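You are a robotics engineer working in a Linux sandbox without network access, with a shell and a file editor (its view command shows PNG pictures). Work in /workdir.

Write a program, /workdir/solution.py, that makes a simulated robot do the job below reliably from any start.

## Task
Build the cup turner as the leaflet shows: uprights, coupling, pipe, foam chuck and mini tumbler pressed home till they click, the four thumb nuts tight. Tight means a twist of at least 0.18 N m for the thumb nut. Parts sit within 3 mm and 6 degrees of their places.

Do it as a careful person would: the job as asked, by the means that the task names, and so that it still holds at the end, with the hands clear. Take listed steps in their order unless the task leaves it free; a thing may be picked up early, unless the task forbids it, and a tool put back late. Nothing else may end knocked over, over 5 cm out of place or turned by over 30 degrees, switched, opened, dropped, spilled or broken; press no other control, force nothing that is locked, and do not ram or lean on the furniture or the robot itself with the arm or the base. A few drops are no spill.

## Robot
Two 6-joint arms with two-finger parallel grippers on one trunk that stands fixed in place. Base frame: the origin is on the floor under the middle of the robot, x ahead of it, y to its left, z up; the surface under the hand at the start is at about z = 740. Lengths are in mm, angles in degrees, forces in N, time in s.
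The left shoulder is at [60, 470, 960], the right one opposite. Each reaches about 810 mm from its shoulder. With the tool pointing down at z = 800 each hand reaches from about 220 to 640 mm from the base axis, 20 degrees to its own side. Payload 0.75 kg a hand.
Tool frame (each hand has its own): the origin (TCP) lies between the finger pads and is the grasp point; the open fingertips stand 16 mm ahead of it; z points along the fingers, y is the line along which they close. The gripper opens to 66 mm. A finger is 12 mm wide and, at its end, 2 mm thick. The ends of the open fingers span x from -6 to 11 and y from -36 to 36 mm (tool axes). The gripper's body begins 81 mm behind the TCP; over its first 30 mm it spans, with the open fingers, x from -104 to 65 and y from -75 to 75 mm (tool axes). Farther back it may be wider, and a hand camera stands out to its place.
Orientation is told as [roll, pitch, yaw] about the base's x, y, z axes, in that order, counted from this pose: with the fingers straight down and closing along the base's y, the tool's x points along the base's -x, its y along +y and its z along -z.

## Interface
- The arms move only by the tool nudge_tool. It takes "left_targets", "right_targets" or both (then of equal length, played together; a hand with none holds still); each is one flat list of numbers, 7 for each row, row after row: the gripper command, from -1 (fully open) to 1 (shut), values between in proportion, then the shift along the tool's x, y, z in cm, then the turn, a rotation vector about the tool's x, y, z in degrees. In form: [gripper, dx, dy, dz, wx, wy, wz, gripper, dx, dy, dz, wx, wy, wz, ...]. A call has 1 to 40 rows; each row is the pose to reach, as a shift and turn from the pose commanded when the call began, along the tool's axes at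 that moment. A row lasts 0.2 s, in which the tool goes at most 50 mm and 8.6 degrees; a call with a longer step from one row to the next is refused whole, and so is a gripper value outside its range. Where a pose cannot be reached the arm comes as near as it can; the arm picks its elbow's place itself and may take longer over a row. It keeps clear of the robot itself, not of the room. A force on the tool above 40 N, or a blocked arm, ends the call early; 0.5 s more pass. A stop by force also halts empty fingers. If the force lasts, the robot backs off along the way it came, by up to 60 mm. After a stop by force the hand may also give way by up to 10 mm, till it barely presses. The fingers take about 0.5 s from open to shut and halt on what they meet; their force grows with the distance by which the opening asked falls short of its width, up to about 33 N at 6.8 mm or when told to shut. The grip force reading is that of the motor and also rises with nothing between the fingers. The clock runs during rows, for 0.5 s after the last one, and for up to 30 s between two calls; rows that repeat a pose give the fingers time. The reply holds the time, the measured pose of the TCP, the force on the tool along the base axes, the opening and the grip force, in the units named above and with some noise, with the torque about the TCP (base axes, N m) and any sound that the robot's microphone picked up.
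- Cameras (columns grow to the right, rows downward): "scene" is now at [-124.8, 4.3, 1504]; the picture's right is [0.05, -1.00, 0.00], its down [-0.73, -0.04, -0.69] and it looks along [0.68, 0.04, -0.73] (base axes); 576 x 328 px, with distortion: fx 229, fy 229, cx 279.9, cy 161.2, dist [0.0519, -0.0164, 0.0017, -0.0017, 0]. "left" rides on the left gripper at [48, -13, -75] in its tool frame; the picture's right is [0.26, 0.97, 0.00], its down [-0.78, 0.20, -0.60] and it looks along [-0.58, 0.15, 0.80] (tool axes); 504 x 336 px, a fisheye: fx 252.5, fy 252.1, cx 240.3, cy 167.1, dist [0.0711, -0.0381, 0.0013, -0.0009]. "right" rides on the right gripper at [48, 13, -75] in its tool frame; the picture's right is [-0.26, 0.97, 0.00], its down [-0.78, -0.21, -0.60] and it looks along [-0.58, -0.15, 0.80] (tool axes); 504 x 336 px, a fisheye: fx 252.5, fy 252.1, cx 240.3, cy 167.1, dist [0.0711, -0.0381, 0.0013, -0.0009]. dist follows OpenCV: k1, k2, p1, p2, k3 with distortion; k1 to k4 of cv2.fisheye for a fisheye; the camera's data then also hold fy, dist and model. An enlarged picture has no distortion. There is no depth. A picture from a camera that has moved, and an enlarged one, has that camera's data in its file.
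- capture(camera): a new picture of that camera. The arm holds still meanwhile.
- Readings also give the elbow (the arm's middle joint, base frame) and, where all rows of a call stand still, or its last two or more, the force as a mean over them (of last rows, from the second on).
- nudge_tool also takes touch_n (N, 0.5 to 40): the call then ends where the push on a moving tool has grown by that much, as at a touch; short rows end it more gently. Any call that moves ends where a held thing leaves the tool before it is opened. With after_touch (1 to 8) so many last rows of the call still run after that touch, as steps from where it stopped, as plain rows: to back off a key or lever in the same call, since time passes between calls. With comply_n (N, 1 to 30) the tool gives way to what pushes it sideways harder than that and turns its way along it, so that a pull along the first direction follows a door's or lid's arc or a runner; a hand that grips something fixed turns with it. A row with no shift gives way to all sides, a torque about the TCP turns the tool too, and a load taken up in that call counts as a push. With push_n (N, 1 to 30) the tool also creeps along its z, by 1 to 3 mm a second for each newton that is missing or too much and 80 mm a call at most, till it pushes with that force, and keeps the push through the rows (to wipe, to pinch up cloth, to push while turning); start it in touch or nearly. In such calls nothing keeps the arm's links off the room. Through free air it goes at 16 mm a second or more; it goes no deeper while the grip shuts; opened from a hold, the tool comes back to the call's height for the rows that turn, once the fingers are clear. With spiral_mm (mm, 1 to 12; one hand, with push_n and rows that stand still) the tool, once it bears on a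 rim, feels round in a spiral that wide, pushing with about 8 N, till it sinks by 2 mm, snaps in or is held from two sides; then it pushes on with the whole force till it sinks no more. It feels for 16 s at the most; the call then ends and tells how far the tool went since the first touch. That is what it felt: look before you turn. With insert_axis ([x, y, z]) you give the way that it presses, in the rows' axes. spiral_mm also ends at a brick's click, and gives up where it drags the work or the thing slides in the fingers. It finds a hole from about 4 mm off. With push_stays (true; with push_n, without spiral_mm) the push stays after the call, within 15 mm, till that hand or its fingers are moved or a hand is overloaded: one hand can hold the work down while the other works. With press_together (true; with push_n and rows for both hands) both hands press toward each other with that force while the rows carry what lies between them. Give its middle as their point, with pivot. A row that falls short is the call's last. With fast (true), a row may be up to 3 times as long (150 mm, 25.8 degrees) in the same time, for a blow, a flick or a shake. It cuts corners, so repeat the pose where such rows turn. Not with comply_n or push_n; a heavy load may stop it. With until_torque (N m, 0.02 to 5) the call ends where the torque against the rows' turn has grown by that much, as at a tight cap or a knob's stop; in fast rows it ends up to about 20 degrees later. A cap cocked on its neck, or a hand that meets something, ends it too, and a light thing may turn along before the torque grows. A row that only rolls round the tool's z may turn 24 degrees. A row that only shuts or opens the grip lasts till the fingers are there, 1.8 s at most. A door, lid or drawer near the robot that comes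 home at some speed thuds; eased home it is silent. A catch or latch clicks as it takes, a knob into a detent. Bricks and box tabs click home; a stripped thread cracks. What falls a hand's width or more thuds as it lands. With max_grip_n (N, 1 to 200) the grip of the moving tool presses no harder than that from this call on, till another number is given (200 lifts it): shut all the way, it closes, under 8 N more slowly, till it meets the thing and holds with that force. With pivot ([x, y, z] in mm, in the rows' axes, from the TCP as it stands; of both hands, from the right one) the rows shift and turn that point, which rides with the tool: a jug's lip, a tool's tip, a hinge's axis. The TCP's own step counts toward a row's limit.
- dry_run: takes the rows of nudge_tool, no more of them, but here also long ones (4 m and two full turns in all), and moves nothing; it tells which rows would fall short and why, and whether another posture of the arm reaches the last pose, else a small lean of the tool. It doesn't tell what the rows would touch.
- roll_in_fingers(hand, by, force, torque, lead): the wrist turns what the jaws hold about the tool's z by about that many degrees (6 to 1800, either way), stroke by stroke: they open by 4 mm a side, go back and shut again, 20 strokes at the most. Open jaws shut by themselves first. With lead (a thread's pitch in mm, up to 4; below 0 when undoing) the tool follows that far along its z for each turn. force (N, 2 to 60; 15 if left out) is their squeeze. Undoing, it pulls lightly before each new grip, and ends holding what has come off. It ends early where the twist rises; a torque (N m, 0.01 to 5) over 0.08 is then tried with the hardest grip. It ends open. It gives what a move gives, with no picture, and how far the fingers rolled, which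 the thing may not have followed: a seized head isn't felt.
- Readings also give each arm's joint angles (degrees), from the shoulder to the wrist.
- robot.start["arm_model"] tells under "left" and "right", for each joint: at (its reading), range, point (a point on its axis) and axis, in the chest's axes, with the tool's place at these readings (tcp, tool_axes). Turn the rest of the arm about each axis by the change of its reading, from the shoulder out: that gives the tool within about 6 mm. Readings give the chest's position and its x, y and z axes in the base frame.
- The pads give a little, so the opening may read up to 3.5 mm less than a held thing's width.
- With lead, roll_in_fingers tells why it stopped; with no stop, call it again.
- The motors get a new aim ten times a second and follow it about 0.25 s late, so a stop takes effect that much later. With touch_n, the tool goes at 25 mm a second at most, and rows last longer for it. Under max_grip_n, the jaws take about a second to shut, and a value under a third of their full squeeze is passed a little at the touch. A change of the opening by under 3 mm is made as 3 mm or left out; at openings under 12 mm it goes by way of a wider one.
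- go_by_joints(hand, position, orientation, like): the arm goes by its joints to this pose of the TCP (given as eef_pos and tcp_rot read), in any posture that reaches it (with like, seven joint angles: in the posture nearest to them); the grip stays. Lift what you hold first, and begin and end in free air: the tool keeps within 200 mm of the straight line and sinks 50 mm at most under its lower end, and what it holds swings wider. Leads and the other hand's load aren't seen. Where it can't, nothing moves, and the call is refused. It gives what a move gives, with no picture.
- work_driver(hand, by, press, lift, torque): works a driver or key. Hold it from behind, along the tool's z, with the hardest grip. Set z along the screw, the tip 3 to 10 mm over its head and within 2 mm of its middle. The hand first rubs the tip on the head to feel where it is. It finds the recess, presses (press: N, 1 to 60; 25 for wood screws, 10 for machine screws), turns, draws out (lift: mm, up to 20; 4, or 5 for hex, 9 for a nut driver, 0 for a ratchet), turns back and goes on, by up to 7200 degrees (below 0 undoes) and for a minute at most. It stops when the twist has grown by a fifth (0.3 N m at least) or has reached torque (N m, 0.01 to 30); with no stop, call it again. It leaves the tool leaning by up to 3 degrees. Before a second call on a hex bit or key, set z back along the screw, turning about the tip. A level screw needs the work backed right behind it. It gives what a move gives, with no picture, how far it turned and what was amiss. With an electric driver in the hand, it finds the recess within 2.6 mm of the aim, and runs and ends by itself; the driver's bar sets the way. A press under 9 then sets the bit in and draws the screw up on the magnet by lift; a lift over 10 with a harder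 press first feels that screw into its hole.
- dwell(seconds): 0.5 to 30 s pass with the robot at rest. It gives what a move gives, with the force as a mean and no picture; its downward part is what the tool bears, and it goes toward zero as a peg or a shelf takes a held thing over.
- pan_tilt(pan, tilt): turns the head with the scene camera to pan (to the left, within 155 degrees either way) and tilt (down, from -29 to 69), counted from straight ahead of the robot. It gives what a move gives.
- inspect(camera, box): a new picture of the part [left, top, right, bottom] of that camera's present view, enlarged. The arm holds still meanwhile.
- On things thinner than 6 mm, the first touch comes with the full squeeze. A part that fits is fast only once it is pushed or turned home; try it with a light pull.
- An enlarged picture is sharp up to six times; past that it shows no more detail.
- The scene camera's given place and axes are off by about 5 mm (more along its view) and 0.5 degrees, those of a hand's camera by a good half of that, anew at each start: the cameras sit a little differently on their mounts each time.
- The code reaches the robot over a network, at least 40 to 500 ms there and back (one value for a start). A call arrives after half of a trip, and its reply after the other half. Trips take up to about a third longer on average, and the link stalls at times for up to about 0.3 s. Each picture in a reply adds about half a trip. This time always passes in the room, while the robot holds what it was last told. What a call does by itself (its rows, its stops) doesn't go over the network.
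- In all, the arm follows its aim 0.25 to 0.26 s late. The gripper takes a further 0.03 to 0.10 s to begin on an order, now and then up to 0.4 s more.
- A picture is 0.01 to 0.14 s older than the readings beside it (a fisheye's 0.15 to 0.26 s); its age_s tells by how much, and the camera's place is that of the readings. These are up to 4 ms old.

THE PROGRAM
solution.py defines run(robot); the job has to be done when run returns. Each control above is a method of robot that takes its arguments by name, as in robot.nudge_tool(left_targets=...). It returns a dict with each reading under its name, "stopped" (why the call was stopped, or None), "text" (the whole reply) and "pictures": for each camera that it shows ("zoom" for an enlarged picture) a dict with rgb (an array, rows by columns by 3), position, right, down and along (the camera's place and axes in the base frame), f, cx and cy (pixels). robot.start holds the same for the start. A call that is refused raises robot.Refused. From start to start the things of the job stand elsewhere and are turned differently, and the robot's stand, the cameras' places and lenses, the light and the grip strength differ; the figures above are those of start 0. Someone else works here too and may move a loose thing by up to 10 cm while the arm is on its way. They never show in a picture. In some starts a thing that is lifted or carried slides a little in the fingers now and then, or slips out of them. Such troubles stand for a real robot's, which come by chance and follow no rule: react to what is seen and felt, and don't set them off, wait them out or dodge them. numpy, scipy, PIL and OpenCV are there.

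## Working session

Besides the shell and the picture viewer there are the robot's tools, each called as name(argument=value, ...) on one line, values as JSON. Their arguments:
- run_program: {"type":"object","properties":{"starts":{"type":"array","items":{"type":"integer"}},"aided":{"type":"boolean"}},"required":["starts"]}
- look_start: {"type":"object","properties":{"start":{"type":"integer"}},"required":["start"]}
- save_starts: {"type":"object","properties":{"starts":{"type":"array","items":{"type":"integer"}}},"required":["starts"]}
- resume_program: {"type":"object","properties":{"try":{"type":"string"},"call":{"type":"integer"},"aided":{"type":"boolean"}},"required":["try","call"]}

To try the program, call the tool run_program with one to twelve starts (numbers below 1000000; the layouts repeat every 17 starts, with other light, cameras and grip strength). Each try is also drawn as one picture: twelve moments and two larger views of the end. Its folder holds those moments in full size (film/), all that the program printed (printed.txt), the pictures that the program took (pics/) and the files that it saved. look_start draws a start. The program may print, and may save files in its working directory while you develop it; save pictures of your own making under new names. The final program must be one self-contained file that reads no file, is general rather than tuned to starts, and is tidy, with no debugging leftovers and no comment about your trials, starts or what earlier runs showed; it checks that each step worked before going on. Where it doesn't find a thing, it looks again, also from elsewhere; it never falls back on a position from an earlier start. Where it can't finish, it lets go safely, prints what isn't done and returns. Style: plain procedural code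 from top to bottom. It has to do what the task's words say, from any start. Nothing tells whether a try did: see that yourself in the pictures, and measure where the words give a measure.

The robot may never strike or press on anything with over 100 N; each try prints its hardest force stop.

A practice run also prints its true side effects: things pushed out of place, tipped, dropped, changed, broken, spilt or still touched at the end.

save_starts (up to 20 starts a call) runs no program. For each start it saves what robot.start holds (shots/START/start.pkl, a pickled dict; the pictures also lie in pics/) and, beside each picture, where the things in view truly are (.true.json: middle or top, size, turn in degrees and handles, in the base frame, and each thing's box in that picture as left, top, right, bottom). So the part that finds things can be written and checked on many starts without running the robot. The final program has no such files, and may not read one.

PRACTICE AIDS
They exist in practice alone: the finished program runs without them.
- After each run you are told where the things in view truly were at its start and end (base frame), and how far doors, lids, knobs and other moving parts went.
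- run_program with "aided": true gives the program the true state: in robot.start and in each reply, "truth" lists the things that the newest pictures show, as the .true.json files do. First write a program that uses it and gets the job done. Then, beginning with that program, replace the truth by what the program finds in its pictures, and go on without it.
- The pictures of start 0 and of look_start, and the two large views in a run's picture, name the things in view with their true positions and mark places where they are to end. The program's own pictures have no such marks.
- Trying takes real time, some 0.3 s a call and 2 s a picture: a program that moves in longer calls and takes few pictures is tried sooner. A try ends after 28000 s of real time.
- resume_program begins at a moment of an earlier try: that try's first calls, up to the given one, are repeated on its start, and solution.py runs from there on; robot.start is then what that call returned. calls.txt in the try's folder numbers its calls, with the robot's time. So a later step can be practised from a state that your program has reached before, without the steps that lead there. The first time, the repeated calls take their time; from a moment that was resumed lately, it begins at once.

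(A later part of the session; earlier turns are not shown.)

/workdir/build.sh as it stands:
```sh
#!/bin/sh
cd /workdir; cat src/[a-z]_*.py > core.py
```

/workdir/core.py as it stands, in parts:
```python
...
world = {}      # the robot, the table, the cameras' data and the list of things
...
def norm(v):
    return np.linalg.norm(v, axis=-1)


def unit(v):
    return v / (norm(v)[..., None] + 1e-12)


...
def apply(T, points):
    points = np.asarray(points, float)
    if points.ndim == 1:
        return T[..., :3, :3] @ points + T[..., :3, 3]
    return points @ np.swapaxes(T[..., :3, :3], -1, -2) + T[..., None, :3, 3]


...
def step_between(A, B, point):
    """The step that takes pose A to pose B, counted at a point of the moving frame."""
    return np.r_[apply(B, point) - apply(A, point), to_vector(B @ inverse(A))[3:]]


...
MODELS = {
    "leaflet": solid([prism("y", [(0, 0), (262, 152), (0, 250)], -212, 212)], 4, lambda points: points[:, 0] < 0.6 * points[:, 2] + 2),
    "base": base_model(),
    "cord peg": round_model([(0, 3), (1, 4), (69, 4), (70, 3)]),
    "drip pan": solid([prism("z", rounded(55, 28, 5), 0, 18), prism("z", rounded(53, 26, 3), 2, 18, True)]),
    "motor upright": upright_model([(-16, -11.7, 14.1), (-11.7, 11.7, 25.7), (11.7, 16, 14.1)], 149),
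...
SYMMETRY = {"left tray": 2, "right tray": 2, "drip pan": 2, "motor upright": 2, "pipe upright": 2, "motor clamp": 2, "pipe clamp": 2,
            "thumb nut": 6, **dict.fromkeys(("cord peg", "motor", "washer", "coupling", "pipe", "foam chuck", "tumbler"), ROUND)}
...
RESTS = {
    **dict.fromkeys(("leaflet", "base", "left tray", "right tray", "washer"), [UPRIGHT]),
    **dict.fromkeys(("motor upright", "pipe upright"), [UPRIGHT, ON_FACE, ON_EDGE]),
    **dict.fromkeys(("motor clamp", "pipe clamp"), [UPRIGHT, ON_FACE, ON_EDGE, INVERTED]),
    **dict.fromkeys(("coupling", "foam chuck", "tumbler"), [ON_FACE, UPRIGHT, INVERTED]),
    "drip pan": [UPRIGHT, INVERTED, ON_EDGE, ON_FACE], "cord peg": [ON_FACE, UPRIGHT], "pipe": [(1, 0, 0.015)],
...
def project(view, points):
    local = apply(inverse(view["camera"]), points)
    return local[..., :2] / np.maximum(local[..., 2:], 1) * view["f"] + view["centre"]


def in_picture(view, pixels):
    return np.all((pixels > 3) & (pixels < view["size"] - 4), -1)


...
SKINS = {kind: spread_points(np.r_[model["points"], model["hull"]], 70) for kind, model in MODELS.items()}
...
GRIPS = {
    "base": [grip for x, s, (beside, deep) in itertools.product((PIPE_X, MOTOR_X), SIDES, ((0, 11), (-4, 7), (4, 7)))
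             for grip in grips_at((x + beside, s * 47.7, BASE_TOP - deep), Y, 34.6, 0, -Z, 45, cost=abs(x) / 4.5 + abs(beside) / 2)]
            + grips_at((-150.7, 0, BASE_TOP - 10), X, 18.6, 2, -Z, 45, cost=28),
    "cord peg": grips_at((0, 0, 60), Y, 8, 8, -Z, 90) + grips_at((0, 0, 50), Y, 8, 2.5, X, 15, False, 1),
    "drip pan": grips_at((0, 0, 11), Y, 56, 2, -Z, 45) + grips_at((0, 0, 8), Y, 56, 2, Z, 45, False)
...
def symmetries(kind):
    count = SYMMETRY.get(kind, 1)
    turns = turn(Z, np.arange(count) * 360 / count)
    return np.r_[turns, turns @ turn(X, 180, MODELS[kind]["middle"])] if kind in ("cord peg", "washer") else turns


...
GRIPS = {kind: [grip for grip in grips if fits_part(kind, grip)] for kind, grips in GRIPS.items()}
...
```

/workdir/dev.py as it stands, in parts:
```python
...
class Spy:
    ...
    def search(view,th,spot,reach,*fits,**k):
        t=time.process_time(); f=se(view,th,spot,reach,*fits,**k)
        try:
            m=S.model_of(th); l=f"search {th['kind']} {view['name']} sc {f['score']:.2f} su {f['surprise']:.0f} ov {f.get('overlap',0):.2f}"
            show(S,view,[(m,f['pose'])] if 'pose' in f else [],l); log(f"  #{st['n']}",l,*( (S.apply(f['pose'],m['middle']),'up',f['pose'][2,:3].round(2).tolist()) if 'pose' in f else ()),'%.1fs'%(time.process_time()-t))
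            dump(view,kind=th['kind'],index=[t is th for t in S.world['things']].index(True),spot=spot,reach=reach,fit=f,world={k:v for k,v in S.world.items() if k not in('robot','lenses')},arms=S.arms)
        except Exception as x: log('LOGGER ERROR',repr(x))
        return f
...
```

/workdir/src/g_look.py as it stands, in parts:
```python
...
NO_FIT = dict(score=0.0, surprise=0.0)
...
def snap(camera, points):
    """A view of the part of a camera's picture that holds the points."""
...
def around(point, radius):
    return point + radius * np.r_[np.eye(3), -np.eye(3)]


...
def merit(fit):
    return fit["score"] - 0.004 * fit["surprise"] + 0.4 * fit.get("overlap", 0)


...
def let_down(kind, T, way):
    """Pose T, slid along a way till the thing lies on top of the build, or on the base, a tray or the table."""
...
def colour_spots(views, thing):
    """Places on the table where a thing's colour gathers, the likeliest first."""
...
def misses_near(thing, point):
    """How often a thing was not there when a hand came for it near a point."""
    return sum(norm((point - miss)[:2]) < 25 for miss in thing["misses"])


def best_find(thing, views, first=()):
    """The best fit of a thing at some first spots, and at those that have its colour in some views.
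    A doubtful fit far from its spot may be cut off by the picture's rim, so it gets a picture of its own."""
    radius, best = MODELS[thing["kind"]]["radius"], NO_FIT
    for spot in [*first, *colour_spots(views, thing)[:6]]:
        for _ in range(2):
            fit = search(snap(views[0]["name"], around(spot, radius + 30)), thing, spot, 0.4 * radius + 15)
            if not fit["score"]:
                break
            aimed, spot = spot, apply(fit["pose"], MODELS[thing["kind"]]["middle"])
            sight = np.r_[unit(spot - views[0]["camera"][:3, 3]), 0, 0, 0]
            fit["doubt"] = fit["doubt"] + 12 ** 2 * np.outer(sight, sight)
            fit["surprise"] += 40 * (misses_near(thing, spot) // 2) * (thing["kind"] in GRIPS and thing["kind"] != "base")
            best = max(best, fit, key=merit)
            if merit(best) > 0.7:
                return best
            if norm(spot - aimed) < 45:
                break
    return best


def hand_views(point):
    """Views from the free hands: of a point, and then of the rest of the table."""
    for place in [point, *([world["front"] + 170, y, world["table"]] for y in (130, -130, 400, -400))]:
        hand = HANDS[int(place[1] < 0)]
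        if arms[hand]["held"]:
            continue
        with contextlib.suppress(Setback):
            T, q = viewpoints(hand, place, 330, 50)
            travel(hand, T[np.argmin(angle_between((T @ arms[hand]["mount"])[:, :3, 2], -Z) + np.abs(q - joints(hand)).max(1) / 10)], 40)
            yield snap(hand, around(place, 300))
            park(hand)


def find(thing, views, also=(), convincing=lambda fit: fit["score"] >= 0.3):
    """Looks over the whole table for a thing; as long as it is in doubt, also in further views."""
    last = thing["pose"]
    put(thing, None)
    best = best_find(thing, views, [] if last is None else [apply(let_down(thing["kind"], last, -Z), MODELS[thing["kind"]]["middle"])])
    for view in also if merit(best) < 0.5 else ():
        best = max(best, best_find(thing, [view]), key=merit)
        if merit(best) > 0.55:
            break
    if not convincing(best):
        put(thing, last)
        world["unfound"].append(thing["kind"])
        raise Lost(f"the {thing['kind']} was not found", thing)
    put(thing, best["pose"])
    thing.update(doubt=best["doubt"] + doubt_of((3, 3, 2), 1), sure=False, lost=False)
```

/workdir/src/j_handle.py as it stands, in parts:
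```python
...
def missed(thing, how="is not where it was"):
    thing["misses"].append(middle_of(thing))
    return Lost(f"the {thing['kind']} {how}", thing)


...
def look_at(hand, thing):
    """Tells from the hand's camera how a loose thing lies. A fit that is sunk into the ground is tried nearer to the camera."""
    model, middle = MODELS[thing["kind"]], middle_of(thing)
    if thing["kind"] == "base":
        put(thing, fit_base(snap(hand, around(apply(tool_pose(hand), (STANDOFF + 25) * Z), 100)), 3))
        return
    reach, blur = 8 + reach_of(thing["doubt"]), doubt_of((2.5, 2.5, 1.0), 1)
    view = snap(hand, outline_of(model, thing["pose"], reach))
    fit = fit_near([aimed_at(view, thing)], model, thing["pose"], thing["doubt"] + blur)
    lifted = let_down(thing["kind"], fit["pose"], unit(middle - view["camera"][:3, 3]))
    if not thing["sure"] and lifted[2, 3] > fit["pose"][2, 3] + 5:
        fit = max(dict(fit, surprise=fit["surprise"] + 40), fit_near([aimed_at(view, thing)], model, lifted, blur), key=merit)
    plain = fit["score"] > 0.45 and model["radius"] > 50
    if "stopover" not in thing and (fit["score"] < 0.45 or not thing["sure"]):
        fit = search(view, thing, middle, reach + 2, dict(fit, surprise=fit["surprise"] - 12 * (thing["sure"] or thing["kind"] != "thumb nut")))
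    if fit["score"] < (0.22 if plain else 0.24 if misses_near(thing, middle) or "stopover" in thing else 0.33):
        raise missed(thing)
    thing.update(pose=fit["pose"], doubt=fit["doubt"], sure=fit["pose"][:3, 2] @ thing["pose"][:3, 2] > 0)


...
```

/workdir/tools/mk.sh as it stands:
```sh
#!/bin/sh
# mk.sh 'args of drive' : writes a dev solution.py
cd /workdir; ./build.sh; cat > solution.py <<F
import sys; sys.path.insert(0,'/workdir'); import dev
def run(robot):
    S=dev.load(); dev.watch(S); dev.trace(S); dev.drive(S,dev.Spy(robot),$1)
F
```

```bash
cd /workdir; cat > /tmp/e1.py <<'E'
import sys; sys.path.insert(0,'/tmp'); from ed import *
cut('src/g_look.py','def best_find(thing, views, first=()):','def hand_views(point):','''def is_part(thing):
    return thing["kind"] in GRIPS and thing["kind"] != "base"


def best_find(thing, views, first=(), count=6, guesses=level_guesses):
    """The best fit of a thing at some first spots, and at a count of those that have its colour in some views.
    A doubtful fit far from its spot may be cut off by the picture's rim, so it gets a picture of its own."""
    model, best = MODELS[thing["kind"]], NO_FIT
    for spot in [*first, *colour_spots(views, thing)[:count]]:
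        for _ in range(2):
            view = snap(views[0]["name"], around(spot, model["radius"] + 30))
            fit = search(view, thing, spot, 0.4 * model["radius"] + 15, guesses=guesses)
            if not fit["score"]:
                break
            aimed, spot = spot, apply(fit["pose"], model["middle"])
            sight = np.r_[unit(spot - view["camera"][:3, 3]), 0, 0, 0]
            fit["doubt"] = fit["doubt"] + 12 ** 2 * np.outer(sight, sight)
            if is_part(thing):
                shown = min(1, 0.2 + in_picture(view, project(view, apply(fit["pose"], SKINS[thing["kind"]]))).mean())
                fit.update(score=shown * fit["score"], overlap=shown * fit["overlap"], surprise=fit["surprise"] + 40 * (misses_near(thing, spot) // 2))
            best = max(best, fit, key=merit)
            if merit(best) > 0.7:
                return best
            if norm(spot - aimed) < 45:
                break
    return best


''')
sub('src/g_look.py','''    best = best_find(thing, views, [] if last is None else [apply(let_down(thing["kind"], last, -Z), MODELS[thing["kind"]]["middle"])])
''','''    first = [] if last is None else [apply(let_down(thing["kind"], last, -Z), MODELS[thing["kind"]]["middle"])]
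    best = best_find(thing, views, first)
    if merit(best) < 0.62 and world["surveyed"] and is_part(thing) and MODELS[thing["kind"]]["radius"] > 25:
        leaning = best_find(thing, views, first, 2, leaning_guesses)
        best = leaning if merit(leaning) > max(merit(best) + 0.08, 0.52) else best
''')
sub('src/g_look.py','''"""Looks over the whole table for a thing; as long as it is in doubt, also in further views."""''','''"""Looks over the whole table for a thing; as long as it is in doubt, also for how it may have fallen, and in further views."""''')
sub('src/j_handle.py','''    plain = fit["score"] > 0.45 and model["radius"] > 50
    if "stopover" not in thing and (fit["score"] < 0.45 or not thing["sure"]):
        fit = search(view, thing, middle, reach + 2, dict(fit, surprise=fit["surprise"] - 12 * (thing["sure"] or thing["kind"] != "thumb nut")))
    if fit["score"] < (0.22 if plain else 0.24 if misses_near(thing, middle) or "stopover" in thing else 0.33):
        raise missed(thing)
''','''    large, poor, near = model["radius"] > 50, fit["score"] < 0.45, fit["pose"]
    if "stopover" not in thing and (poor or not thing["sure"]):
        fit = search(view, thing, middle, reach + 2, dict(fit, surprise=fit["surprise"] - 12 * (thing["sure"] or thing["kind"] != "thumb nut")))
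    astray = min(norm(step_between(near, T, model["middle"])) for T in fit["pose"] @ symmetries(thing["kind"])) > 20
    if fit["score"] < (0.22 if large and not poor else 0.24 if misses_near(thing, middle) or "stopover" in thing else 0.55 if large and astray else 0.33):
        raise missed(thing)
''')
sub('src/j_handle.py','''A fit that is sunk into the ground is tried nearer to the camera."""''','''A fit that is sunk into the ground is tried nearer to the camera.
    Only a piece of a large thing is in view, so it has to fit well if it is to lie otherwise than thought."""''')
E
python /tmp/e1.py; ./build.sh; python - <<'E'
import sys; sys.path.insert(0,'/workdir'); import core as S
for k,m in S.MODELS.items(): print(k, round(m['radius']), S.SYMMETRY.get(k), len(S.SKINS.get(k,[])), S.RESTS.get(k))
E
grep -n "def in_picture" -A6 src/*.py; grep -n "def project" -A8 src/*.py; sed -n 1,200p dev.py
```

```text
leaflet 279 None 70 [(0, 0, 1)]
base 173 None 70 [(0, 0, 1)]
cord peg 35 24 70 [(1, 0, 0), (0, 0, 1)]
drip pan 62 2 70 [(0, 0, 1), (0, 0, -1), (0, 1, 0), (1, 0, 0)]
motor upright 91 2 70 [(0, 0, 1), (1, 0, 0), (0, 1, 0)]
pipe upright 85 2 70 [(0, 0, 1), (1, 0, 0), (0, 1, 0)]
motor 41 24 70 [(1, 0, 0), (0, 0, 1), (0.69, 0, -0.72)]
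motor clamp 55 2 70 [(0, 0, 1), (1, 0, 0), (0, 1, 0), (0, 0, -1)]
pipe clamp 52 2 70 [(0, 0, 1), (1, 0, 0), (0, 1, 0), (0, 0, -1)]
washer 12 24 70 [(0, 0, 1)]
thumb nut 22 6 70 [(0, 0, 1), (0, 0, -1), (0, 1, 0), (0, 0.81, 0.59)]
coupling 20 24 70 [(1, 0, 0), (0, 0, 1), (0, 0, -1)]
pipe 94 24 70 [(1, 0, 0.015)]
foam chuck 38 24 70 [(1, 0, 0), (0, 0, 1), (0, 0, -1)]
tumbler 56 24 70 [(1, 0, 0), (0, 0, 1), (0, 0, -1)]
left tray 189 2 70 [(0, 0, 1)]
right tray 189 2 70 [(0, 0, 1)]
src/d_vision.py:34:def in_picture(view, pixels):
src/d_vision.py-35-    return np.all((pixels > 3) & (pixels < view["size"] - 4), -1)
src/d_vision.py-36-
src/d_vision.py-37-
src/d_vision.py-38-def sample(image, pixels):
src/d_vision.py-39-    pixels = pixels.astype(np.float32)
src/d_vision.py-40-    return cv2.remap(image, pixels[..., 0], pixels[..., 1], cv2.INTER_LINEAR, borderMode=cv2.BORDER_REPLICATE)
src/d_vision.py:29:def project(view, points):
src/d_vision.py-30-    local = apply(inverse(view["camera"]), points)
src/d_vision.py-31-    return local[..., :2] / np.maximum(local[..., 2:], 1) * view["f"] + view["centre"]
src/d_vision.py-32-
src/d_vision.py-33-
src/d_vision.py-34-def in_picture(view, pixels):
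src/d_vision.py-35-    return np.all((pixels > 3) & (pixels < view["size"] - 4), -1)
src/d_vision.py-36-
src/d_vision.py-37-
"""development helpers: logging of pictures and fits"""
import os; os.environ['OMP_NUM_THREADS']=os.environ['OPENBLAS_NUM_THREADS']='1'
import sys,time,pickle,importlib.util,shutil; sys.path[:0]=['/workdir/tools']
import numpy as np,cv2,viz
cv2.setNumThreads(1); np.set_printoptions(suppress=True,linewidth=170,precision=1)
def load():
    shutil.copy('/workdir/core.py','core_used.py')
    sp=importlib.util.spec_from_file_location('core','core_used.py'); S=importlib.util.module_from_spec(sp); sp.loader.exec_module(S); return S
LOG=open('log.txt','w',buffering=1) if '/runs/' in os.getcwd() and not os.path.exists('log.txt') else sys.stdout; T0=time.time(); st=dict(calls=0,t=0,n=0,truth={},last=None)
def log(*a): print(f"[{st['calls']} {st['t']:.0f}s]",*a,file=LOG)
class Spy:
    def __init__(s,r): s.r=r; s.start=r.start; s.Refused=r.Refused
    def __getattr__(s,n):
        def f(**k):
            t=time.time(); r=getattr(s.r,n)(**k); st['real_'+n]=st.get('real_'+n,0)+time.time()-t; st['n_'+n]=st.get('n_'+n,0)+1; st['calls']+=1; st['t']=r.get('t',st['t']) or st['t']
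            if 'truth' in r and n in('capture','inspect'): st['truth']=r['truth']
            if n not in('capture','inspect'):
                st['last']=r
                extra=[l for l in r['text'].split('\n') if l and not l.startswith(('t:','left_','right_','chest','head','left joints allow','right joints allow','stops so far'))]
                if extra or r['stopped']: log('  >>',n,r['stopped'],extra,*([(h,r[h+'_eef_pos'],r[h+'_force'],r[h+'_gripper_width']) for h in ('left','right') if h+'_targets' in k] if r['stopped'] else ()))
                if st['t']>st.get('cap',2700): raise RuntimeError('time cap')
            return r
        return f
def show(S,view,items,label):
    st['n']+=1; os.makedirs('ov',exist_ok=True)
    cv2.imwrite(f"ov/{st['n']:03d}.jpg",viz.overlay(S,view,items,1,f"{st['n']} {label}"),[1,92])
def name(S,m): return next((k for k,v in S.MODELS.items() if v is m),'group')
def pack(S,m):
    if m is S.PALM: return 'PALM'
    if 'members' in m: return [(pack(S,c),T) for c,T in m['members']]
    for k,v in S.MODELS.items():
        if v is m: return k
        if v['points'] is m['points']: return 'solid '+k
    return [f is m for f in S.FINGERS].index(True)
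def unpack(S,p):
    if isinstance(p,list): return S.group([(unpack(S,c),T) for c,T in p])
    if not isinstance(p,str): return S.FINGERS[p]
    if p=='PALM': return S.PALM
    if p.startswith('solid '): return dict(S.MODELS[p[6:]],pieces=S.MODELS[p[6:]]['pieces'][:1])
    return S.MODELS[p]
def truth_of(kind):
    key={'washer':'thick washer','motor':'gear motor','coupling':'brass coupling','pipe':'turner pipe','base':'turner base','group':'turner base','tumbler':'mini tumbler'}.get(kind,kind)
    return [(t['centre'],t.get('yaw'),t.get('tilt')) for t in st['truth'] or [] if t['name']==key]
def watch(S,keep=True):
    fn,se=S.fit_near,S.search
    def dump(view,**k):
        if keep: pickle.dump(dict(pic=dict(rgb=view['raw'],f=view['f'],cx=view['centre'][0],cy=view['centre'][1]),camera=view['camera'],name=view['name'],tools={h:(S.tool_pose(h),S.arms[h]['opening']) for h in S.HANDS},**k),open(f"ov/{st['n']:03d}.pkl",'wb'))
    pr=S.prepare; S.prepare=lambda p,c:dict(pr(p,c),raw=p['rgb'])
    def fit_near(views,m,T,d):
        t0=time.process_time(); f=fn(views,m,T,d)
        try:
            e=S.step_between(T,f['pose'],m['middle']); nm=name(S,m)
            if nm=='group': nm=name(S,m['members'][0][0]).replace('group','fingers')+'+'
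            tr=truth_of(nm); mid=S.apply(f['pose'],m['middle'])
            extra=('TRUE',min(tr,key=lambda t:S.norm(mid-t[0])),mid) if tr and 'members' not in m else ()
            for view in views:
                l=f"{nm} {view['name']} sc {f['score']:.2f} su {f['surprise']:.0f}"
                show(S,view,[(m,f['pose'])],l+f"\n{e}"); dump(view,model=pack(S,m),T=T,doubt=d,fit=f,covers=[(pack(S,c),P,fr) for c,P,fr in view['covers']])
            log(f"  #{st['n']}",nm,'+'.join(v['name'] for v in views),f"sc {f['score']:.2f} su {f['surprise']:.0f}",e,*extra,'%.1fs'%(time.process_time()-t0))
        except Exception as x: log('LOGGER ERROR',repr(x))
        return f
    def search(view,th,spot,reach,*fits,**k):
        t=time.process_time(); f=se(view,th,spot,reach,*fits,**k)
        try:
            m=S.model_of(th); l=f"search {th['kind']} {view['name']} sc {f['score']:.2f} su {f['surprise']:.0f} ov {f.get('overlap',0):.2f}"
            show(S,view,[(m,f['pose'])] if 'pose' in f else [],l); log(f"  #{st['n']}",l,*( (S.apply(f['pose'],m['middle']),'up',f['pose'][2,:3].round(2).tolist()) if 'pose' in f else ()),'%.1fs'%(time.process_time()-t))
            dump(view,kind=th['kind'],index=[t is th for t in S.world['things']].index(True),spot=spot,reach=reach,fit=f,world={k:v for k,v in S.world.items() if k not in('robot','lenses')},arms=S.arms)
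        except Exception as x: log('LOGGER ERROR',repr(x))
        return f
    S.fit_near,S.search=fit_near,search
def replay(S,fn):
    d=pickle.load(open(fn,'rb')); d['view']=dict(S.prepare(d['pic'],d['camera']),name=d['name'])
    if 'model' in d: d['model']=unpack(S,d['model']); d['view']['covers']=[(unpack(S,c),P,fr) for c,P,fr in d['covers']]
    return d
def save(S,tag):
    w={k:v for k,v in S.world.items() if k!='robot'}; pickle.dump((w,S.arms,st['calls']),open(f'state_{tag}.pkl','wb')); log('SAVED',tag,'real %.0f cpu %.0f'%(time.time()-T0,time.process_time()),{k:round(v) for k,v in st.items() if k[:5]=='real_' or k[:2]=='n_'})
def restore(S,robot,fn):
    w,a,st['calls']=pickle.load(open(fn,'rb')); S.world.update({'unfound':[],**w},robot=robot); S.arms.update(a)
def use(S,g): g.update({k:v for k,v in vars(S).items() if not k.startswith('__')})
def note(S,h,tag,*a):
    A=S.arms[h]; r=st['last']; log(tag,'tcp',S.tool_pose(h)[:3,3],'F',A['force'],'M',np.round(r[h+'_wrist_torque'],2).tolist(),'w',A['opening'],'g',A['squeeze'],*a)
def trace(S):
    pl,se,tr=S.plan,S.settle,S.travel
    def plan(th,seat):
        t=time.process_time(); r=pl(th,seat); h,g,p,T=r
        log('PLAN',th['kind'],h,'w',g['width'],'firm' if g['firm'] else '','seat' if p is seat else 'air' if 'divide' in p else 'stop' if 'cost' in p else 'here','tcp',T[:3,3],'z',T[:3,2].round(2).tolist(),'x',T[:3,0].round(2).tolist(),'%.1fs'%(time.process_time()-t)); return r
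    def settle(h,T,p,*a):
        n=st['calls']; se(h,T,p,*a); log('  settle',st['calls']-n,S.step_between(T,S.tool_pose(h),p))
    S.plan,S.settle=plan,settle
    def wrap(n,after):
        f=getattr(S,n)
        def g(*a,**k):
            r=f(*a,**k)
            try: after(r,*a)
            except Exception as x: log('LOGGER ERROR',n,repr(x))
            return r
        setattr(S,n,g)
    wrap('set_opening',lambda r,h,w:w==0 and note(S,h,'  shut'))
    wrap('work_in',lambda r,h,*a:note(S,h,'  work_in left %.1f'%r))
    def pushed(r,h,path,lead,force,hp):
        log('  push n%d f%.0f'%(len(path),S.norm(force)),'miss',S.step_between(S.arm_poses(h,path[-1])[0],S.tool_pose(h),lead),'tcp',S.tool_pose(h)[:3,3],'F',S.arms[h]['force'],*(('help',S.tool_pose(hp)[:3,3],S.arms[hp]['force']) if hp else ()))
    wrap('push_through',pushed)
    wrap('roll',lambda r,h,by,w,*a:w==0 and log('  roll %.0f'%by,r,'j5 %.1f dq %.1f twist %.2f w %.1f'%(S.arms[h]['read'][5],(S.arms[h]['read']-S.arms[h]['aim'])[5],S.arms[h]['twist'],S.arms[h]['opening']),S.tool_pose(h)[:3,3]))
    wrap('regrip',lambda r,h,z:log('  regrip z %.1f want %.1f'%(S.tool_pose(h)[2,3],z)))
    wrap('back_out',lambda r,h,*a:note(S,h,'  back_out'))
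    wrap('fit_held',lambda r,h,v:log('  held seen',r,S.to_vector(S.arms[h]['held']['in hand']@S.arms[h]['held']['grip']['tool'])))
    wrap('hold_down',lambda r,h,*a:note(S,h,'  hold_down'))
    wrap('look_in_seat',lambda r,th,seat:log('  look_in_seat',r['sits'],'%.2f'%r['score'],S.to_vector(S.inverse(S.seated(th,seat))@r['pose'])))
    wrap('press_home',lambda r,seat:log('  press_home',seat['kind'],'owed',S.clicks_owed()))
    wrap('set_aside',lambda r,p:log('  set_aside',p['kind'],S.middle_of(p)))
    wrap('calibrate',lambda r:log('calibrated',{h:S.arms[h]['offsets'].round(1).tolist() for h in S.HANDS},'table %.1f front %.0f'%(S.world['table'],S.world['front'])))
    wrap('survey_parts',lambda r:log('surveyed',*['\n     %s %s up %s%s'%(t['kind'],S.middle_of(t).round(),t['pose'][2,:3].round(1),' LOST'*bool(t['lost'])) for t in S.world['things'] if t['pose'] is not None]))
    S.print=lambda *a:(log('PRINT',*a),print(f"[{st['calls']} {st['t']:.0f}s]",*a))
    wrap('station',lambda r,*a:log('station',r[:3,3],'base',S.the('base')['pose'][:3,3],round(S.heading(S.the('base')['pose']))))

def drive(S,robot,first=0,last=20,skip=True,state=None):
    """the program's run(), with saved states; a seat that fails is skipped"""
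    import traceback
    try:
        if state: restore(S,robot,state); relink(S)
        else: S.wake(robot); S.persist(S.survey,tries=4); save(S,0)
        for k in range(first,last):
            log('=== SEAT',k,S.SEATS[k]['kind'])
            try: S.persist(S.next_step,S.SEATS[k:],tries=12)
            except S.Setback as e:
                S.print('FAILED seat',k,S.SEATS[k]['kind'],e)
                break
                for step in (S.draw_back,S.put_away):
                    for h in S.HANDS:
                        with S.contextlib.suppress(S.Setback): step(h)
            save(S,k+1)
        for step in (S.draw_back,S.put_away,S.park):
            for h in S.HANDS: step(h)
    except Exception: S.print(traceback.format_exc())
    print('END',st['calls'],st['t'],'owed',S.clicks_owed(),'real %.0f cpu %.0f'%(time.time()-T0,time.process_time()))
def relink(S):
    for t in S.world['things']:
        if 'seat' in t: t['seat']=next(s for s in S.SEATS if s['kind']==t['seat']['kind'] and np.allclose(s['place'],t['seat']['place'],atol=3))
```

```bash
cd /workdir; grep -n "search pipe upright" runs/053_start285/log.txt | head -12; grep -n "search motor upright" runs/053_start269/log.txt | head -8; (timeout 300 python tools/fake.py 12 2>&1 | tail -5)
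```

```text
308:[245 473s]   #172 search pipe upright scene sc 0.21 su 0 ov 0.21 [691.1 428.2 774.7] up [1.0, -0.0, 0.01] 1.4s
309:[246 473s]   #173 search pipe upright scene sc 0.20 su 0 ov 0.22 [689.5 430.4 774.9] up [1.0, -0.0, 0.01] 1.5s
310:[247 473s]   #174 search pipe upright scene sc 0.19 su 0 ov 0.20 [690.9 428.4 774.8] up [1.0, -0.0, 0.01] 1.6s
311:[248 473s]   #175 search pipe upright scene sc 0.19 su 0 ov 0.21 [690.9 428.5 774.8] up [1.0, -0.0, 0.01] 1.1s
312:[249 473s]   #176 search pipe upright scene sc 0.39 su 0 ov 0.15 [393.2   6.8 811.4] up [-0.0, 1.0, 0.0] 1.2s
313:[250 473s]   #177 search pipe upright scene sc 0.37 su 0 ov 0.16 [380.8   6.9 811.3] up [0.0, 1.0, 0.01] 1.2s
314:[251 473s]   #178 search pipe upright scene sc 0.25 su 2 ov 0.04 [432.2 237.9 772.2] up [1.0, 0.06, -0.0] 1.2s
315:[254 490s]   #179 search pipe upright left sc 0.18 su 2 ov 0.10 [384.2 150.5 812. ] up [-0.05, 1.0, 0.0] 1.6s
316:[255 490s]   #180 search pipe upright left sc 0.18 su 2 ov 0.10 [383.5 160.7 811.4] up [-0.05, 1.0, -0.01] 1.4s
317:[256 490s]   #181 search pipe upright left sc 0.32 su 2 ov 0.01 [473.5 270.9 772. ] up [1.0, 0.06, 0.01] 1.9s
318:[257 490s]   #182 search pipe upright left sc 0.23 su 1 ov 0.07 [465.1 343.3 800.2] up [-0.02, 1.0, 0.02] 1.6s
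319:[258 490s]   #183 search pipe upright left sc 0.33 su 1 ov 0.03 [473.3 294.6 771.7] up [1.0, -0.05, 0.01] 1.6s
102:[44 92s]   #101 search motor upright scene sc 0.55 su 0 ov 0.24 [646.4 347.9 822.4] up [0.0, -0.0, 1.0] 1.2s
103:[45 92s]   #102 search motor upright scene sc 0.54 su 0 ov 0.24 [646.6 347.9 822.3] up [0.01, -0.0, 1.0] 1.4s
104:[46 92s]   #103 search motor upright scene sc 0.54 su 0 ov 0.24 [646.5 347.9 822.3] up [0.0, -0.0, 1.0] 1.3s
105:[47 92s]   #104 search motor upright scene sc 0.54 su 0 ov 0.24 [646.7 348.  822.2] up [0.0, -0.0, 1.0] 1.4s
106:[48 92s]   #105 search motor upright scene sc 0.28 su 2 ov 0.15 [ 539.1 -187.3  780. ] up [1.0, 0.05, 0.02] 1.4s
107:[49 92s]   #106 search motor upright scene sc 0.16 su 1 ov 0.16 [295.6 254.3 788.8] up [-0.03, 1.0, -0.0] 1.1s
108:[50 92s]   #107 search motor upright scene sc 0.13 su 0 ov 0.16 [266.  275.3 814. ] up [-0.02, 0.0, 1.0] 1.1s
109:[51 92s]   #108 search motor upright scene sc 0.16 su 4 ov 0.08 [516.9 424.5 754.5] up [1.0, 0.06, 0.03] 1.2s
12 t 1244 calls 402 pics 102 cpu 90 BASE [362.  46.] | cord peg l[-11, -48] R<30 R>seat30 | cord peg R<15 R>seat15 | motor L<15 L>seat0 | thumb nut R<31 R>stop30 L<0 L>seat0 | thumb nut R<0 R>stop0 L<0 L>seat0 | coupling L<0 L>seat0 helpr[90, 52, 22]/0 | pipe R<33 R>seat30 helpl[-125, 0, 138]/45 | thumb nut R<15 R>stop15 L<15 L>stop15 L<0 L>seat0 | thumb nut R<15 R>stop15 L<15 L>stop15 L<0 L>seat0 | foam chuck R<0 R>seat0 helpl[-125, 0, 138]/0 | tumbler R<0 R>seat0 helpl[-125, 0, 138]/0
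```

```bash
cd /workdir; tools/mk.sh 'last=5'; cat solution.py
```

```text
import sys; sys.path.insert(0,'/workdir'); import dev
def run(robot):
    S=dev.load(); dev.watch(S); dev.trace(S); dev.drive(S,dev.Spy(robot),last=5)
```

run_program(starts=[269,285,262,302,303,296,294,300])

```text
start 269: the program ran to its end; ended at 517 s after 267 calls; force stops 0; side effects: none; picture: runs/054_start269/film.png
truly, at the start (base frame, mm): turner base middle [562.0, -108.0, 753.0], turned -90.0 degrees; motor clamp middle [457.0, 385.0, 764.0], turned -141.0 degrees; thick washer middle [373.0, 341.0, 760.0], turned 90.0 degrees; thick washer middle [373.0, 287.0, 760.0], turned 90.0 degrees; pipe clamp middle [318.0, 304.0, 750.0], turned -1.0 degrees; thick washer middle [373.0, 233.0, 760.0], turned 90.0 degrees; thick washer middle [373.0, 179.0, 760.0], turned 90.0 degrees; gear motor middle [585.0, 191.0, 777.0], turned 179.0 degrees; drip pan middle [462.0, -365.0, 758.0], turned -92.0 degrees; cord peg middle [458.0, -471.0, 786.0], turned 88.0 degrees; cord peg middle [457.0, -507.0, 786.0], turned 88.0 degrees; motor upright middle [644.0, 353.0, 823.0], turned 11.0 degrees; thumb nut middle [363.0, -287.0, 749.0], turned -59.0 degrees; thumb nut middle [392.0, -385.0, 762.0], turned 88.0 degrees; pipe upright middle [585.0, 268.0, 816.0], turned -90.0 degrees; thumb nut middle [372.0, -443.0, 758.0], turned -134.0 degrees
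truly, at the end (base frame, mm): turner base middle [359.0, -37.0, 753.0], turned -90.0 degrees; motor clamp middle [457.0, 385.0, 764.0], turned -141.0 degrees; thick washer middle [373.0, 341.0, 760.0], turned 90.0 degrees; thick washer middle [373.0, 287.0, 760.0], turned 90.0 degrees; pipe clamp middle [318.0, 304.0, 750.0], turned -1.0 degrees; thick washer middle [373.0, 233.0, 760.0], turned 90.0 degrees; gear motor middle [585.0, 191.0, 777.0], turned 179.0 degrees; drip pan middle [358.0, -124.0, 770.0], turned -90.0 degrees; cord peg middle [407.0, 28.0, 781.0], turned 121.0 degrees; cord peg middle [312.0, 29.0, 781.0], turned 149.0 degrees; motor upright middle [359.0, 88.0, 820.0], turned 90.0 degrees; thumb nut middle [363.0, -287.0, 749.0], turned -59.0 degrees; thumb nut middle [392.0, -385.0, 762.0], turned 88.0 degrees; pipe upright middle [359.0, -29.0, 813.0], turned -90.0 degrees; thumb nut middle [372.0, -443.0, 758.0], turned -134.0 degrees; thumb nut middle [373.0, -340.0, 757.0], turned -92.0 degrees
[203 406s] Setback: the move was stopped: stopped in row 5 (left hand): the held thing left the tool; the commanded pose is now the measured one.
END 267 516.5 owed 0 real 999 cpu 170

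start 285: the program ran to its end; ended at 551 s after 254 calls; force stops 0; side effects: none; picture: runs/054_start285/film.png
truly, at the start (base frame, mm): turner base middle [591.0, 186.0, 753.0], turned 148.0 degrees; motor clamp middle [576.0, 550.0, 767.0], turned -40.0 degrees; thick washer middle [473.0, 541.0, 760.0], turned 90.0 degrees; thick washer middle [473.0, 487.0, 760.0], turned 90.0 degrees; pipe clamp middle [565.0, 468.0, 760.0], turned -90.0 degrees; thick washer middle [473.0, 433.0, 760.0], turned 90.0 degrees; thick washer middle [473.0, 379.0, 760.0], turned 90.0 degrees; gear motor middle [685.0, 391.0, 777.0], turned 179.0 degrees; drip pan middle [550.0, -158.0, 758.0], turned -89.0 degrees; cord peg middle [551.0, -264.0, 786.0], turned 91.0 degrees; cord peg middle [551.0, -300.0, 786.0], turned 91.0 degrees; motor upright middle [685.0, 540.0, 823.0], turned -90.0 degrees; thumb nut middle [473.0, -57.0, 748.0], turned 154.0 degrees; thumb nut middle [410.0, -157.0, 748.0], turned 0.0 degrees; pipe upright middle [685.0, 468.0, 816.0], turned -90.0 degrees; thumb nut middle [481.0, -236.0, 762.0], turned 91.0 degrees
truly, at the end (base frame, mm): turner base middle [458.0, 159.0, 753.0], turned -89.0 degrees; motor clamp middle [576.0, 550.0, 767.0], turned -40.0 degrees; thick washer middle [473.0, 541.0, 760.0], turned 90.0 degrees; thick washer middle [473.0, 487.0, 760.0], turned 90.0 degrees; pipe clamp middle [565.0, 468.0, 760.0], turned -90.0 degrees; thick washer middle [473.0, 379.0, 760.0], turned 90.0 degrees; gear motor middle [685.0, 391.0, 777.0], turned 179.0 degrees; drip pan middle [458.0, 73.0, 770.0], turned 91.0 degrees; cord peg middle [505.0, 225.0, 781.0], turned -164.0 degrees; cord peg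 middle [409.0, 224.0, 781.0], turned -89.0 degrees; motor upright middle [457.0, 284.0, 820.0], turned -90.0 degrees; thumb nut middle [473.0, -57.0, 748.0], turned 154.0 degrees; thumb nut middle [410.0, -157.0, 748.0], turned 0.0 degrees; pipe upright middle [458.0, 167.0, 813.0], turned -89.0 degrees; thumb nut middle [481.0, -236.0, 762.0], turned 91.0 degrees; thumb nut middle [460.0, -286.0, 757.0], turned 152.0 degrees
[53 147s] Setback: the base is not where it was.
END 254 551.4 owed 0 real 962 cpu 172

start 262: the program ran to its end; ended at 485 s after 233 calls; force stops 0; side effects: none; picture: runs/054_start262/film.png
truly, at the start (base frame, mm): turner base middle [527.0, -2.0, 753.0], turned 63.0 degrees; motor clamp middle [529.0, 363.0, 767.0], turned -95.0 degrees; thick washer middle [423.0, 391.0, 760.0], turned 90.0 degrees; thick washer middle [423.0, 337.0, 760.0], turned 90.0 degrees; pipe clamp middle [515.0, 318.0, 760.0], turned -90.0 degrees; thick washer middle [423.0, 283.0, 760.0], turned 90.0 degrees; thick washer middle [423.0, 229.0, 760.0], turned 90.0 degrees; gear motor middle [635.0, 241.0, 777.0], turned 179.0 degrees; drip pan middle [497.0, -300.0, 758.0], turned -90.0 degrees; cord peg middle [497.0, -406.0, 786.0], turned 90.0 degrees; cord peg middle [497.0, -442.0, 786.0], turned 90.0 degrees; motor upright middle [641.0, 524.0, 756.0], turned -130.0 degrees; thumb nut middle [402.0, -237.0, 757.0], turned -40.0 degrees; thumb nut middle [442.0, -321.0, 759.0], turned -162.0 degrees; pipe upright middle [635.0, 318.0, 816.0], turned -90.0 degrees; thumb nut middle [398.0, -372.0, 757.0], turned 3.0 degrees
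truly, at the end (base frame, mm): turner base middle [419.0, 20.0, 753.0], turned -89.0 degrees; motor clamp middle [529.0, 363.0, 767.0], turned -95.0 degrees; thick washer middle [423.0, 391.0, 760.0], turned 90.0 degrees; thick washer middle [423.0, 337.0, 760.0], turned 90.0 degrees; pipe clamp middle [515.0, 318.0, 760.0], turned -90.0 degrees; thick washer middle [423.0, 283.0, 760.0], turned 90.0 degrees; thick washer middle [423.0, 229.0, 760.0], turned 90.0 degrees; gear motor middle [635.0, 241.0, 777.0], turned 179.0 degrees; drip pan middle [419.0, -64.0, 770.0], turned -90.0 degrees; cord peg middle [466.0, 86.0, 781.0], turned -105.0 degrees; cord peg middle [370.0, 85.0, 781.0], turned -164.0 degrees; motor upright middle [417.0, 145.0, 820.0], turned -89.0 degrees; thumb nut middle [402.0, -237.0, 757.0], turned -40.0 degrees; thumb nut middle [442.0, -322.0, 759.0], turned -159.0 degrees; pipe upright middle [418.0, 28.0, 813.0], turned -90.0 degrees; thumb nut middle [398.0, -372.0, 757.0], turned 3.0 degrees
[61 170s] Setback: the base is not where it was.
END 233 485.2 owed 0 real 862 cpu 152

start 302: the program ran to its end; ended at 537 s after 248 calls; force stops 0; side effects: none; picture: runs/054_start302/film.png
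truly, at the start (base frame, mm): turner base middle [591.0, 186.0, 753.0], turned 148.0 degrees; motor clamp middle [576.0, 550.0, 767.0], turned -40.0 degrees; thick washer middle [473.0, 541.0, 760.0], turned 90.0 degrees; thick washer middle [473.0, 487.0, 760.0], turned 90.0 degrees; pipe clamp middle [565.0, 468.0, 760.0], turned -90.0 degrees; thick washer middle [473.0, 433.0, 760.0], turned 90.0 degrees; thick washer middle [473.0, 379.0, 760.0], turned 90.0 degrees; gear motor middle [685.0, 391.0, 777.0], turned 179.0 degrees; drip pan middle [550.0, -158.0, 758.0], turned -90.0 degrees; cord peg middle [551.0, -264.0, 786.0], turned 90.0 degrees; cord peg middle [551.0, -300.0, 786.0], turned 90.0 degrees; motor upright middle [685.0, 540.0, 823.0], turned -90.0 degrees; thumb nut middle [473.0, -58.0, 748.0], turned 154.0 degrees; thumb nut middle [410.0, -157.0, 748.0], turned 0.0 degrees; pipe upright middle [685.0, 468.0, 816.0], turned -90.0 degrees; thumb nut middle [481.0, -236.0, 762.0], turned 90.0 degrees
truly, at the end (base frame, mm): turner base middle [450.0, 159.0, 753.0], turned -89.0 degrees; motor clamp middle [576.0, 550.0, 767.0], turned -40.0 degrees; thick washer middle [473.0, 541.0, 760.0], turned 90.0 degrees; thick washer middle [473.0, 487.0, 760.0], turned 90.0 degrees; pipe clamp middle [565.0, 468.0, 760.0], turned -90.0 degrees; thick washer middle [473.0, 433.0, 760.0], turned 90.0 degrees; thick washer middle [473.0, 379.0, 760.0], turned 90.0 degrees; gear motor middle [685.0, 391.0, 777.0], turned 179.0 degrees; drip pan middle [451.0, 74.0, 770.0], turned 91.0 degrees; cord peg middle [498.0, 226.0, 781.0], turned -136.0 degrees; cord peg middle [401.0, 225.0, 781.0], turned 136.0 degrees; motor upright middle [449.0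, 284.0, 820.0], turned -89.0 degrees; thumb nut middle [473.0, -58.0, 748.0], turned 154.0 degrees; thumb nut middle [410.0, -157.0, 748.0], turned 0.0 degrees; pipe upright middle [450.0, 167.0, 813.0], turned -90.0 degrees; thumb nut middle [481.0, -236.0, 762.0], turned 90.0 degrees
END 248 537.0 owed 0 real 930 cpu 165

start 303: the program ran to its end; ended at 448 s after 217 calls; force stops 0; side effects: none; picture: runs/054_start303/film.png
truly, at the start (base frame, mm): turner base middle [562.0, -108.0, 753.0], turned -90.0 degrees; motor clamp middle [457.0, 385.0, 764.0], turned -141.0 degrees; thick washer middle [373.0, 341.0, 760.0], turned 90.0 degrees; thick washer middle [373.0, 287.0, 760.0], turned 90.0 degrees; pipe clamp middle [318.0, 304.0, 750.0], turned -1.0 degrees; thick washer middle [373.0, 233.0, 760.0], turned 90.0 degrees; thick washer middle [373.0, 179.0, 760.0], turned 90.0 degrees; gear motor middle [585.0, 191.0, 777.0], turned 179.0 degrees; drip pan middle [462.0, -365.0, 758.0], turned -92.0 degrees; cord peg middle [458.0, -471.0, 786.0], turned 88.0 degrees; cord peg middle [457.0, -507.0, 786.0], turned 88.0 degrees; motor upright middle [644.0, 353.0, 823.0], turned 11.0 degrees; thumb nut middle [363.0, -287.0, 749.0], turned -59.0 degrees; thumb nut middle [392.0, -385.0, 762.0], turned 88.0 degrees; pipe upright middle [585.0, 268.0, 816.0], turned -90.0 degrees; thumb nut middle [372.0, -443.0, 758.0], turned -134.0 degrees
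truly, at the end (base frame, mm): turner base middle [359.0, -37.0, 753.0], turned -89.0 degrees; motor clamp middle [457.0, 385.0, 764.0], turned -141.0 degrees; thick washer middle [373.0, 341.0, 760.0], turned 90.0 degrees; thick washer middle [373.0, 287.0, 760.0], turned 90.0 degrees; pipe clamp middle [318.0, 304.0, 750.0], turned -1.0 degrees; thick washer middle [373.0, 233.0, 760.0], turned 90.0 degrees; thick washer middle [373.0, 179.0, 760.0], turned 90.0 degrees; gear motor middle [585.0, 191.0, 777.0], turned 179.0 degrees; drip pan middle [361.0, -121.0, 770.0], turned -89.0 degrees; cord peg middle [407.0, 30.0, 781.0], turned 119.0 degrees; cord peg middle [310.0, 29.0, 781.0], turned 150.0 degrees; motor upright middle [357.0, 88.0, 820.0], turned 91.0 degrees; thumb nut middle [363.0, -287.0, 749.0], turned -59.0 degrees; thumb nut middle [392.0, -385.0, 762.0], turned 88.0 degrees; pipe upright middle [359.0, -29.0, 813.0], turned -89.0 degrees; thumb nut middle [372.0, -443.0, 758.0], turned -134.0 degrees
END 217 447.5 owed 0 real 867 cpu 155

start 296: the program ran to its end; ended at 485 s after 240 calls; force stops 0; side effects: none; picture: runs/054_start296/film.png
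truly, at the start (base frame, mm): turner base middle [527.0, -2.0, 753.0], turned 63.0 degrees; motor clamp middle [529.0, 363.0, 767.0], turned -95.0 degrees; thick washer middle [423.0, 391.0, 760.0], turned 90.0 degrees; thick washer middle [423.0, 337.0, 760.0], turned 90.0 degrees; pipe clamp middle [515.0, 318.0, 760.0], turned -90.0 degrees; thick washer middle [423.0, 283.0, 760.0], turned 90.0 degrees; thick washer middle [423.0, 229.0, 760.0], turned 90.0 degrees; gear motor middle [635.0, 241.0, 777.0], turned 179.0 degrees; drip pan middle [497.0, -300.0, 758.0], turned -90.0 degrees; cord peg middle [497.0, -406.0, 786.0], turned 90.0 degrees; cord peg middle [497.0, -442.0, 786.0], turned 90.0 degrees; motor upright middle [641.0, 524.0, 756.0], turned -130.0 degrees; thumb nut middle [402.0, -237.0, 757.0], turned -40.0 degrees; thumb nut middle [442.0, -321.0, 759.0], turned -162.0 degrees; pipe upright middle [635.0, 318.0, 816.0], turned -90.0 degrees; thumb nut middle [398.0, -372.0, 757.0], turned 3.0 degrees
truly, at the end (base frame, mm): turner base middle [414.0, 21.0, 753.0], turned -90.0 degrees; motor clamp middle [529.0, 363.0, 767.0], turned -95.0 degrees; thick washer middle [423.0, 391.0, 760.0], turned 90.0 degrees; thick washer middle [423.0, 337.0, 760.0], turned 90.0 degrees; pipe clamp middle [515.0, 318.0, 760.0], turned -90.0 degrees; thick washer middle [423.0, 283.0, 760.0], turned 90.0 degrees; thick washer middle [423.0, 229.0, 760.0], turned 90.0 degrees; gear motor middle [635.0, 241.0, 777.0], turned 179.0 degrees; drip pan middle [415.0, -63.0, 770.0], turned -90.0 degrees; cord peg middle [462.0, 87.0, 781.0], turned 90.0 degrees; cord peg middle [366.0, 87.0, 781.0], turned 139.0 degrees; motor upright middle [414.0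, 146.0, 820.0], turned -90.0 degrees; thumb nut middle [402.0, -237.0, 757.0], turned -40.0 degrees; thumb nut middle [442.0, -321.0, 759.0], turned -162.0 degrees; pipe upright middle [414.0, 29.0, 813.0], turned -90.0 degrees; thumb nut middle [398.0, -372.0, 757.0], turned 3.0 degrees
END 240 484.6 owed 0 real 825 cpu 135

start 294: the program ran to its end; ended at 500 s after 216 calls; force stops 0; side effects: none; picture: runs/054_start294/film.png
truly, at the start (base frame, mm): turner base middle [532.0, 120.0, 753.0], turned -91.0 degrees; motor clamp middle [536.0, 542.0, 767.0], turned -176.0 degrees; thick washer middle [423.0, 541.0, 760.0], turned 90.0 degrees; thick washer middle [423.0, 487.0, 760.0], turned 90.0 degrees; pipe clamp middle [515.0, 468.0, 760.0], turned -90.0 degrees; thick washer middle [423.0, 433.0, 760.0], turned 90.0 degrees; thick washer middle [423.0, 379.0, 760.0], turned 90.0 degrees; gear motor middle [635.0, 391.0, 777.0], turned 179.0 degrees; drip pan middle [504.0, -145.0, 758.0], turned -94.0 degrees; cord peg middle [497.0, -250.0, 786.0], turned 86.0 degrees; cord peg middle [495.0, -286.0, 786.0], turned 86.0 degrees; motor upright middle [635.0, 540.0, 823.0], turned -90.0 degrees; thumb nut middle [411.0, -100.0, 757.0], turned -148.0 degrees; thumb nut middle [433.0, -163.0, 762.0], turned 86.0 degrees; pipe upright middle [635.0, 468.0, 816.0], turned -90.0 degrees; thumb nut middle [455.0, -316.0, 749.0], turned -82.0 degrees
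truly, at the end (base frame, mm): turner base middle [415.0, 115.0, 753.0], turned -89.0 degrees; motor clamp middle [536.0, 542.0, 767.0], turned -176.0 degrees; thick washer middle [423.0, 541.0, 760.0], turned 90.0 degrees; thick washer middle [423.0, 487.0, 760.0], turned 90.0 degrees; pipe clamp middle [515.0, 468.0, 760.0], turned -90.0 degrees; thick washer middle [423.0, 433.0, 760.0], turned 90.0 degrees; thick washer middle [423.0, 379.0, 760.0], turned 90.0 degrees; gear motor middle [635.0, 391.0, 777.0], turned 179.0 degrees; drip pan middle [417.0, 31.0, 772.0], turned -89.0 degrees; cord peg middle [461.0, 181.0, 781.0], turned -104.0 degrees; cord peg middle [366.0, 180.0, 781.0], turned -179.0 degrees; motor upright middle [412.0, 240.0, 820.0], turned -89.0 degrees; thumb nut middle [411.0, -100.0, 757.0], turned -148.0 degrees; thumb nut middle [433.0, -163.0, 762.0], turned 86.0 degrees; pipe upright middle [415.0, 123.0, 813.0], turned -89.0 degrees; thumb nut middle [455.0, -316.0, 749.0], turned -82.0 degrees
END 216 499.5 owed 0 real 885 cpu 141

start 300: the program ran to its end; ended at 420 s after 200 calls; force stops 0; side effects: none; picture: runs/054_start300/film.png
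truly, at the start (base frame, mm): turner base middle [578.0, 139.0, 753.0], turned 147.0 degrees; motor clamp middle [539.0, 576.0, 764.0], turned -20.0 degrees; thick washer middle [423.0, 541.0, 760.0], turned 90.0 degrees; pipe clamp middle [515.0, 468.0, 760.0], turned -90.0 degrees; thick washer middle [423.0, 433.0, 760.0], turned 90.0 degrees; thick washer middle [423.0, 379.0, 760.0], turned 90.0 degrees; gear motor middle [635.0, 391.0, 777.0], turned 179.0 degrees; drip pan middle [522.0, -167.0, 758.0], turned -105.0 degrees; cord peg middle [494.0, -269.0, 786.0], turned 75.0 degrees; cord peg middle [485.0, -304.0, 786.0], turned 75.0 degrees; motor upright middle [635.0, 540.0, 823.0], turned -90.0 degrees; thumb nut middle [465.0, -85.0, 757.0], turned -114.0 degrees; thumb nut middle [448.0, -171.0, 762.0], turned 75.0 degrees; pipe upright middle [635.0, 468.0, 816.0], turned -90.0 degrees; thumb nut middle [410.0, -212.0, 757.0], turned -85.0 degrees; thumb nut middle [422.0, -320.0, 749.0], turned -17.0 degrees
truly, at the end (base frame, mm): turner base middle [414.0, 127.0, 753.0], turned -89.0 degrees; motor clamp middle [539.0, 576.0, 764.0], turned -20.0 degrees; thick washer middle [423.0, 541.0, 760.0], turned 90.0 degrees; pipe clamp middle [515.0, 468.0, 760.0], turned -90.0 degrees; gear motor middle [635.0, 391.0, 777.0], turned 179.0 degrees; drip pan middle [415.0, 41.0, 770.0], turned -89.0 degrees; cord peg middle [461.0, 193.0, 781.0], turned 165.0 degrees; cord peg middle [365.0, 193.0, 781.0], turned 77.0 degrees; motor upright middle [412.0, 252.0, 820.0], turned -90.0 degrees; thumb nut middle [465.0, -85.0, 757.0], turned -114.0 degrees; thumb nut middle [448.0, -171.0, 762.0], turned 75.0 degrees; pipe upright middle [413.0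, 135.0, 813.0], turned -89.0 degrees; thumb nut middle [410.0, -212.0, 757.0], turned -85.0 degrees; thumb nut middle [422.0, -320.0, 749.0], turned -17.0 degrees; brass coupling middle [515.0, 392.0, 770.0], turned 179.0 degrees; turner pipe middle [670.0, -256.0, 772.0], turned -15.0 degrees
END 200 419.7 owed 0 real 808 cpu 136
```

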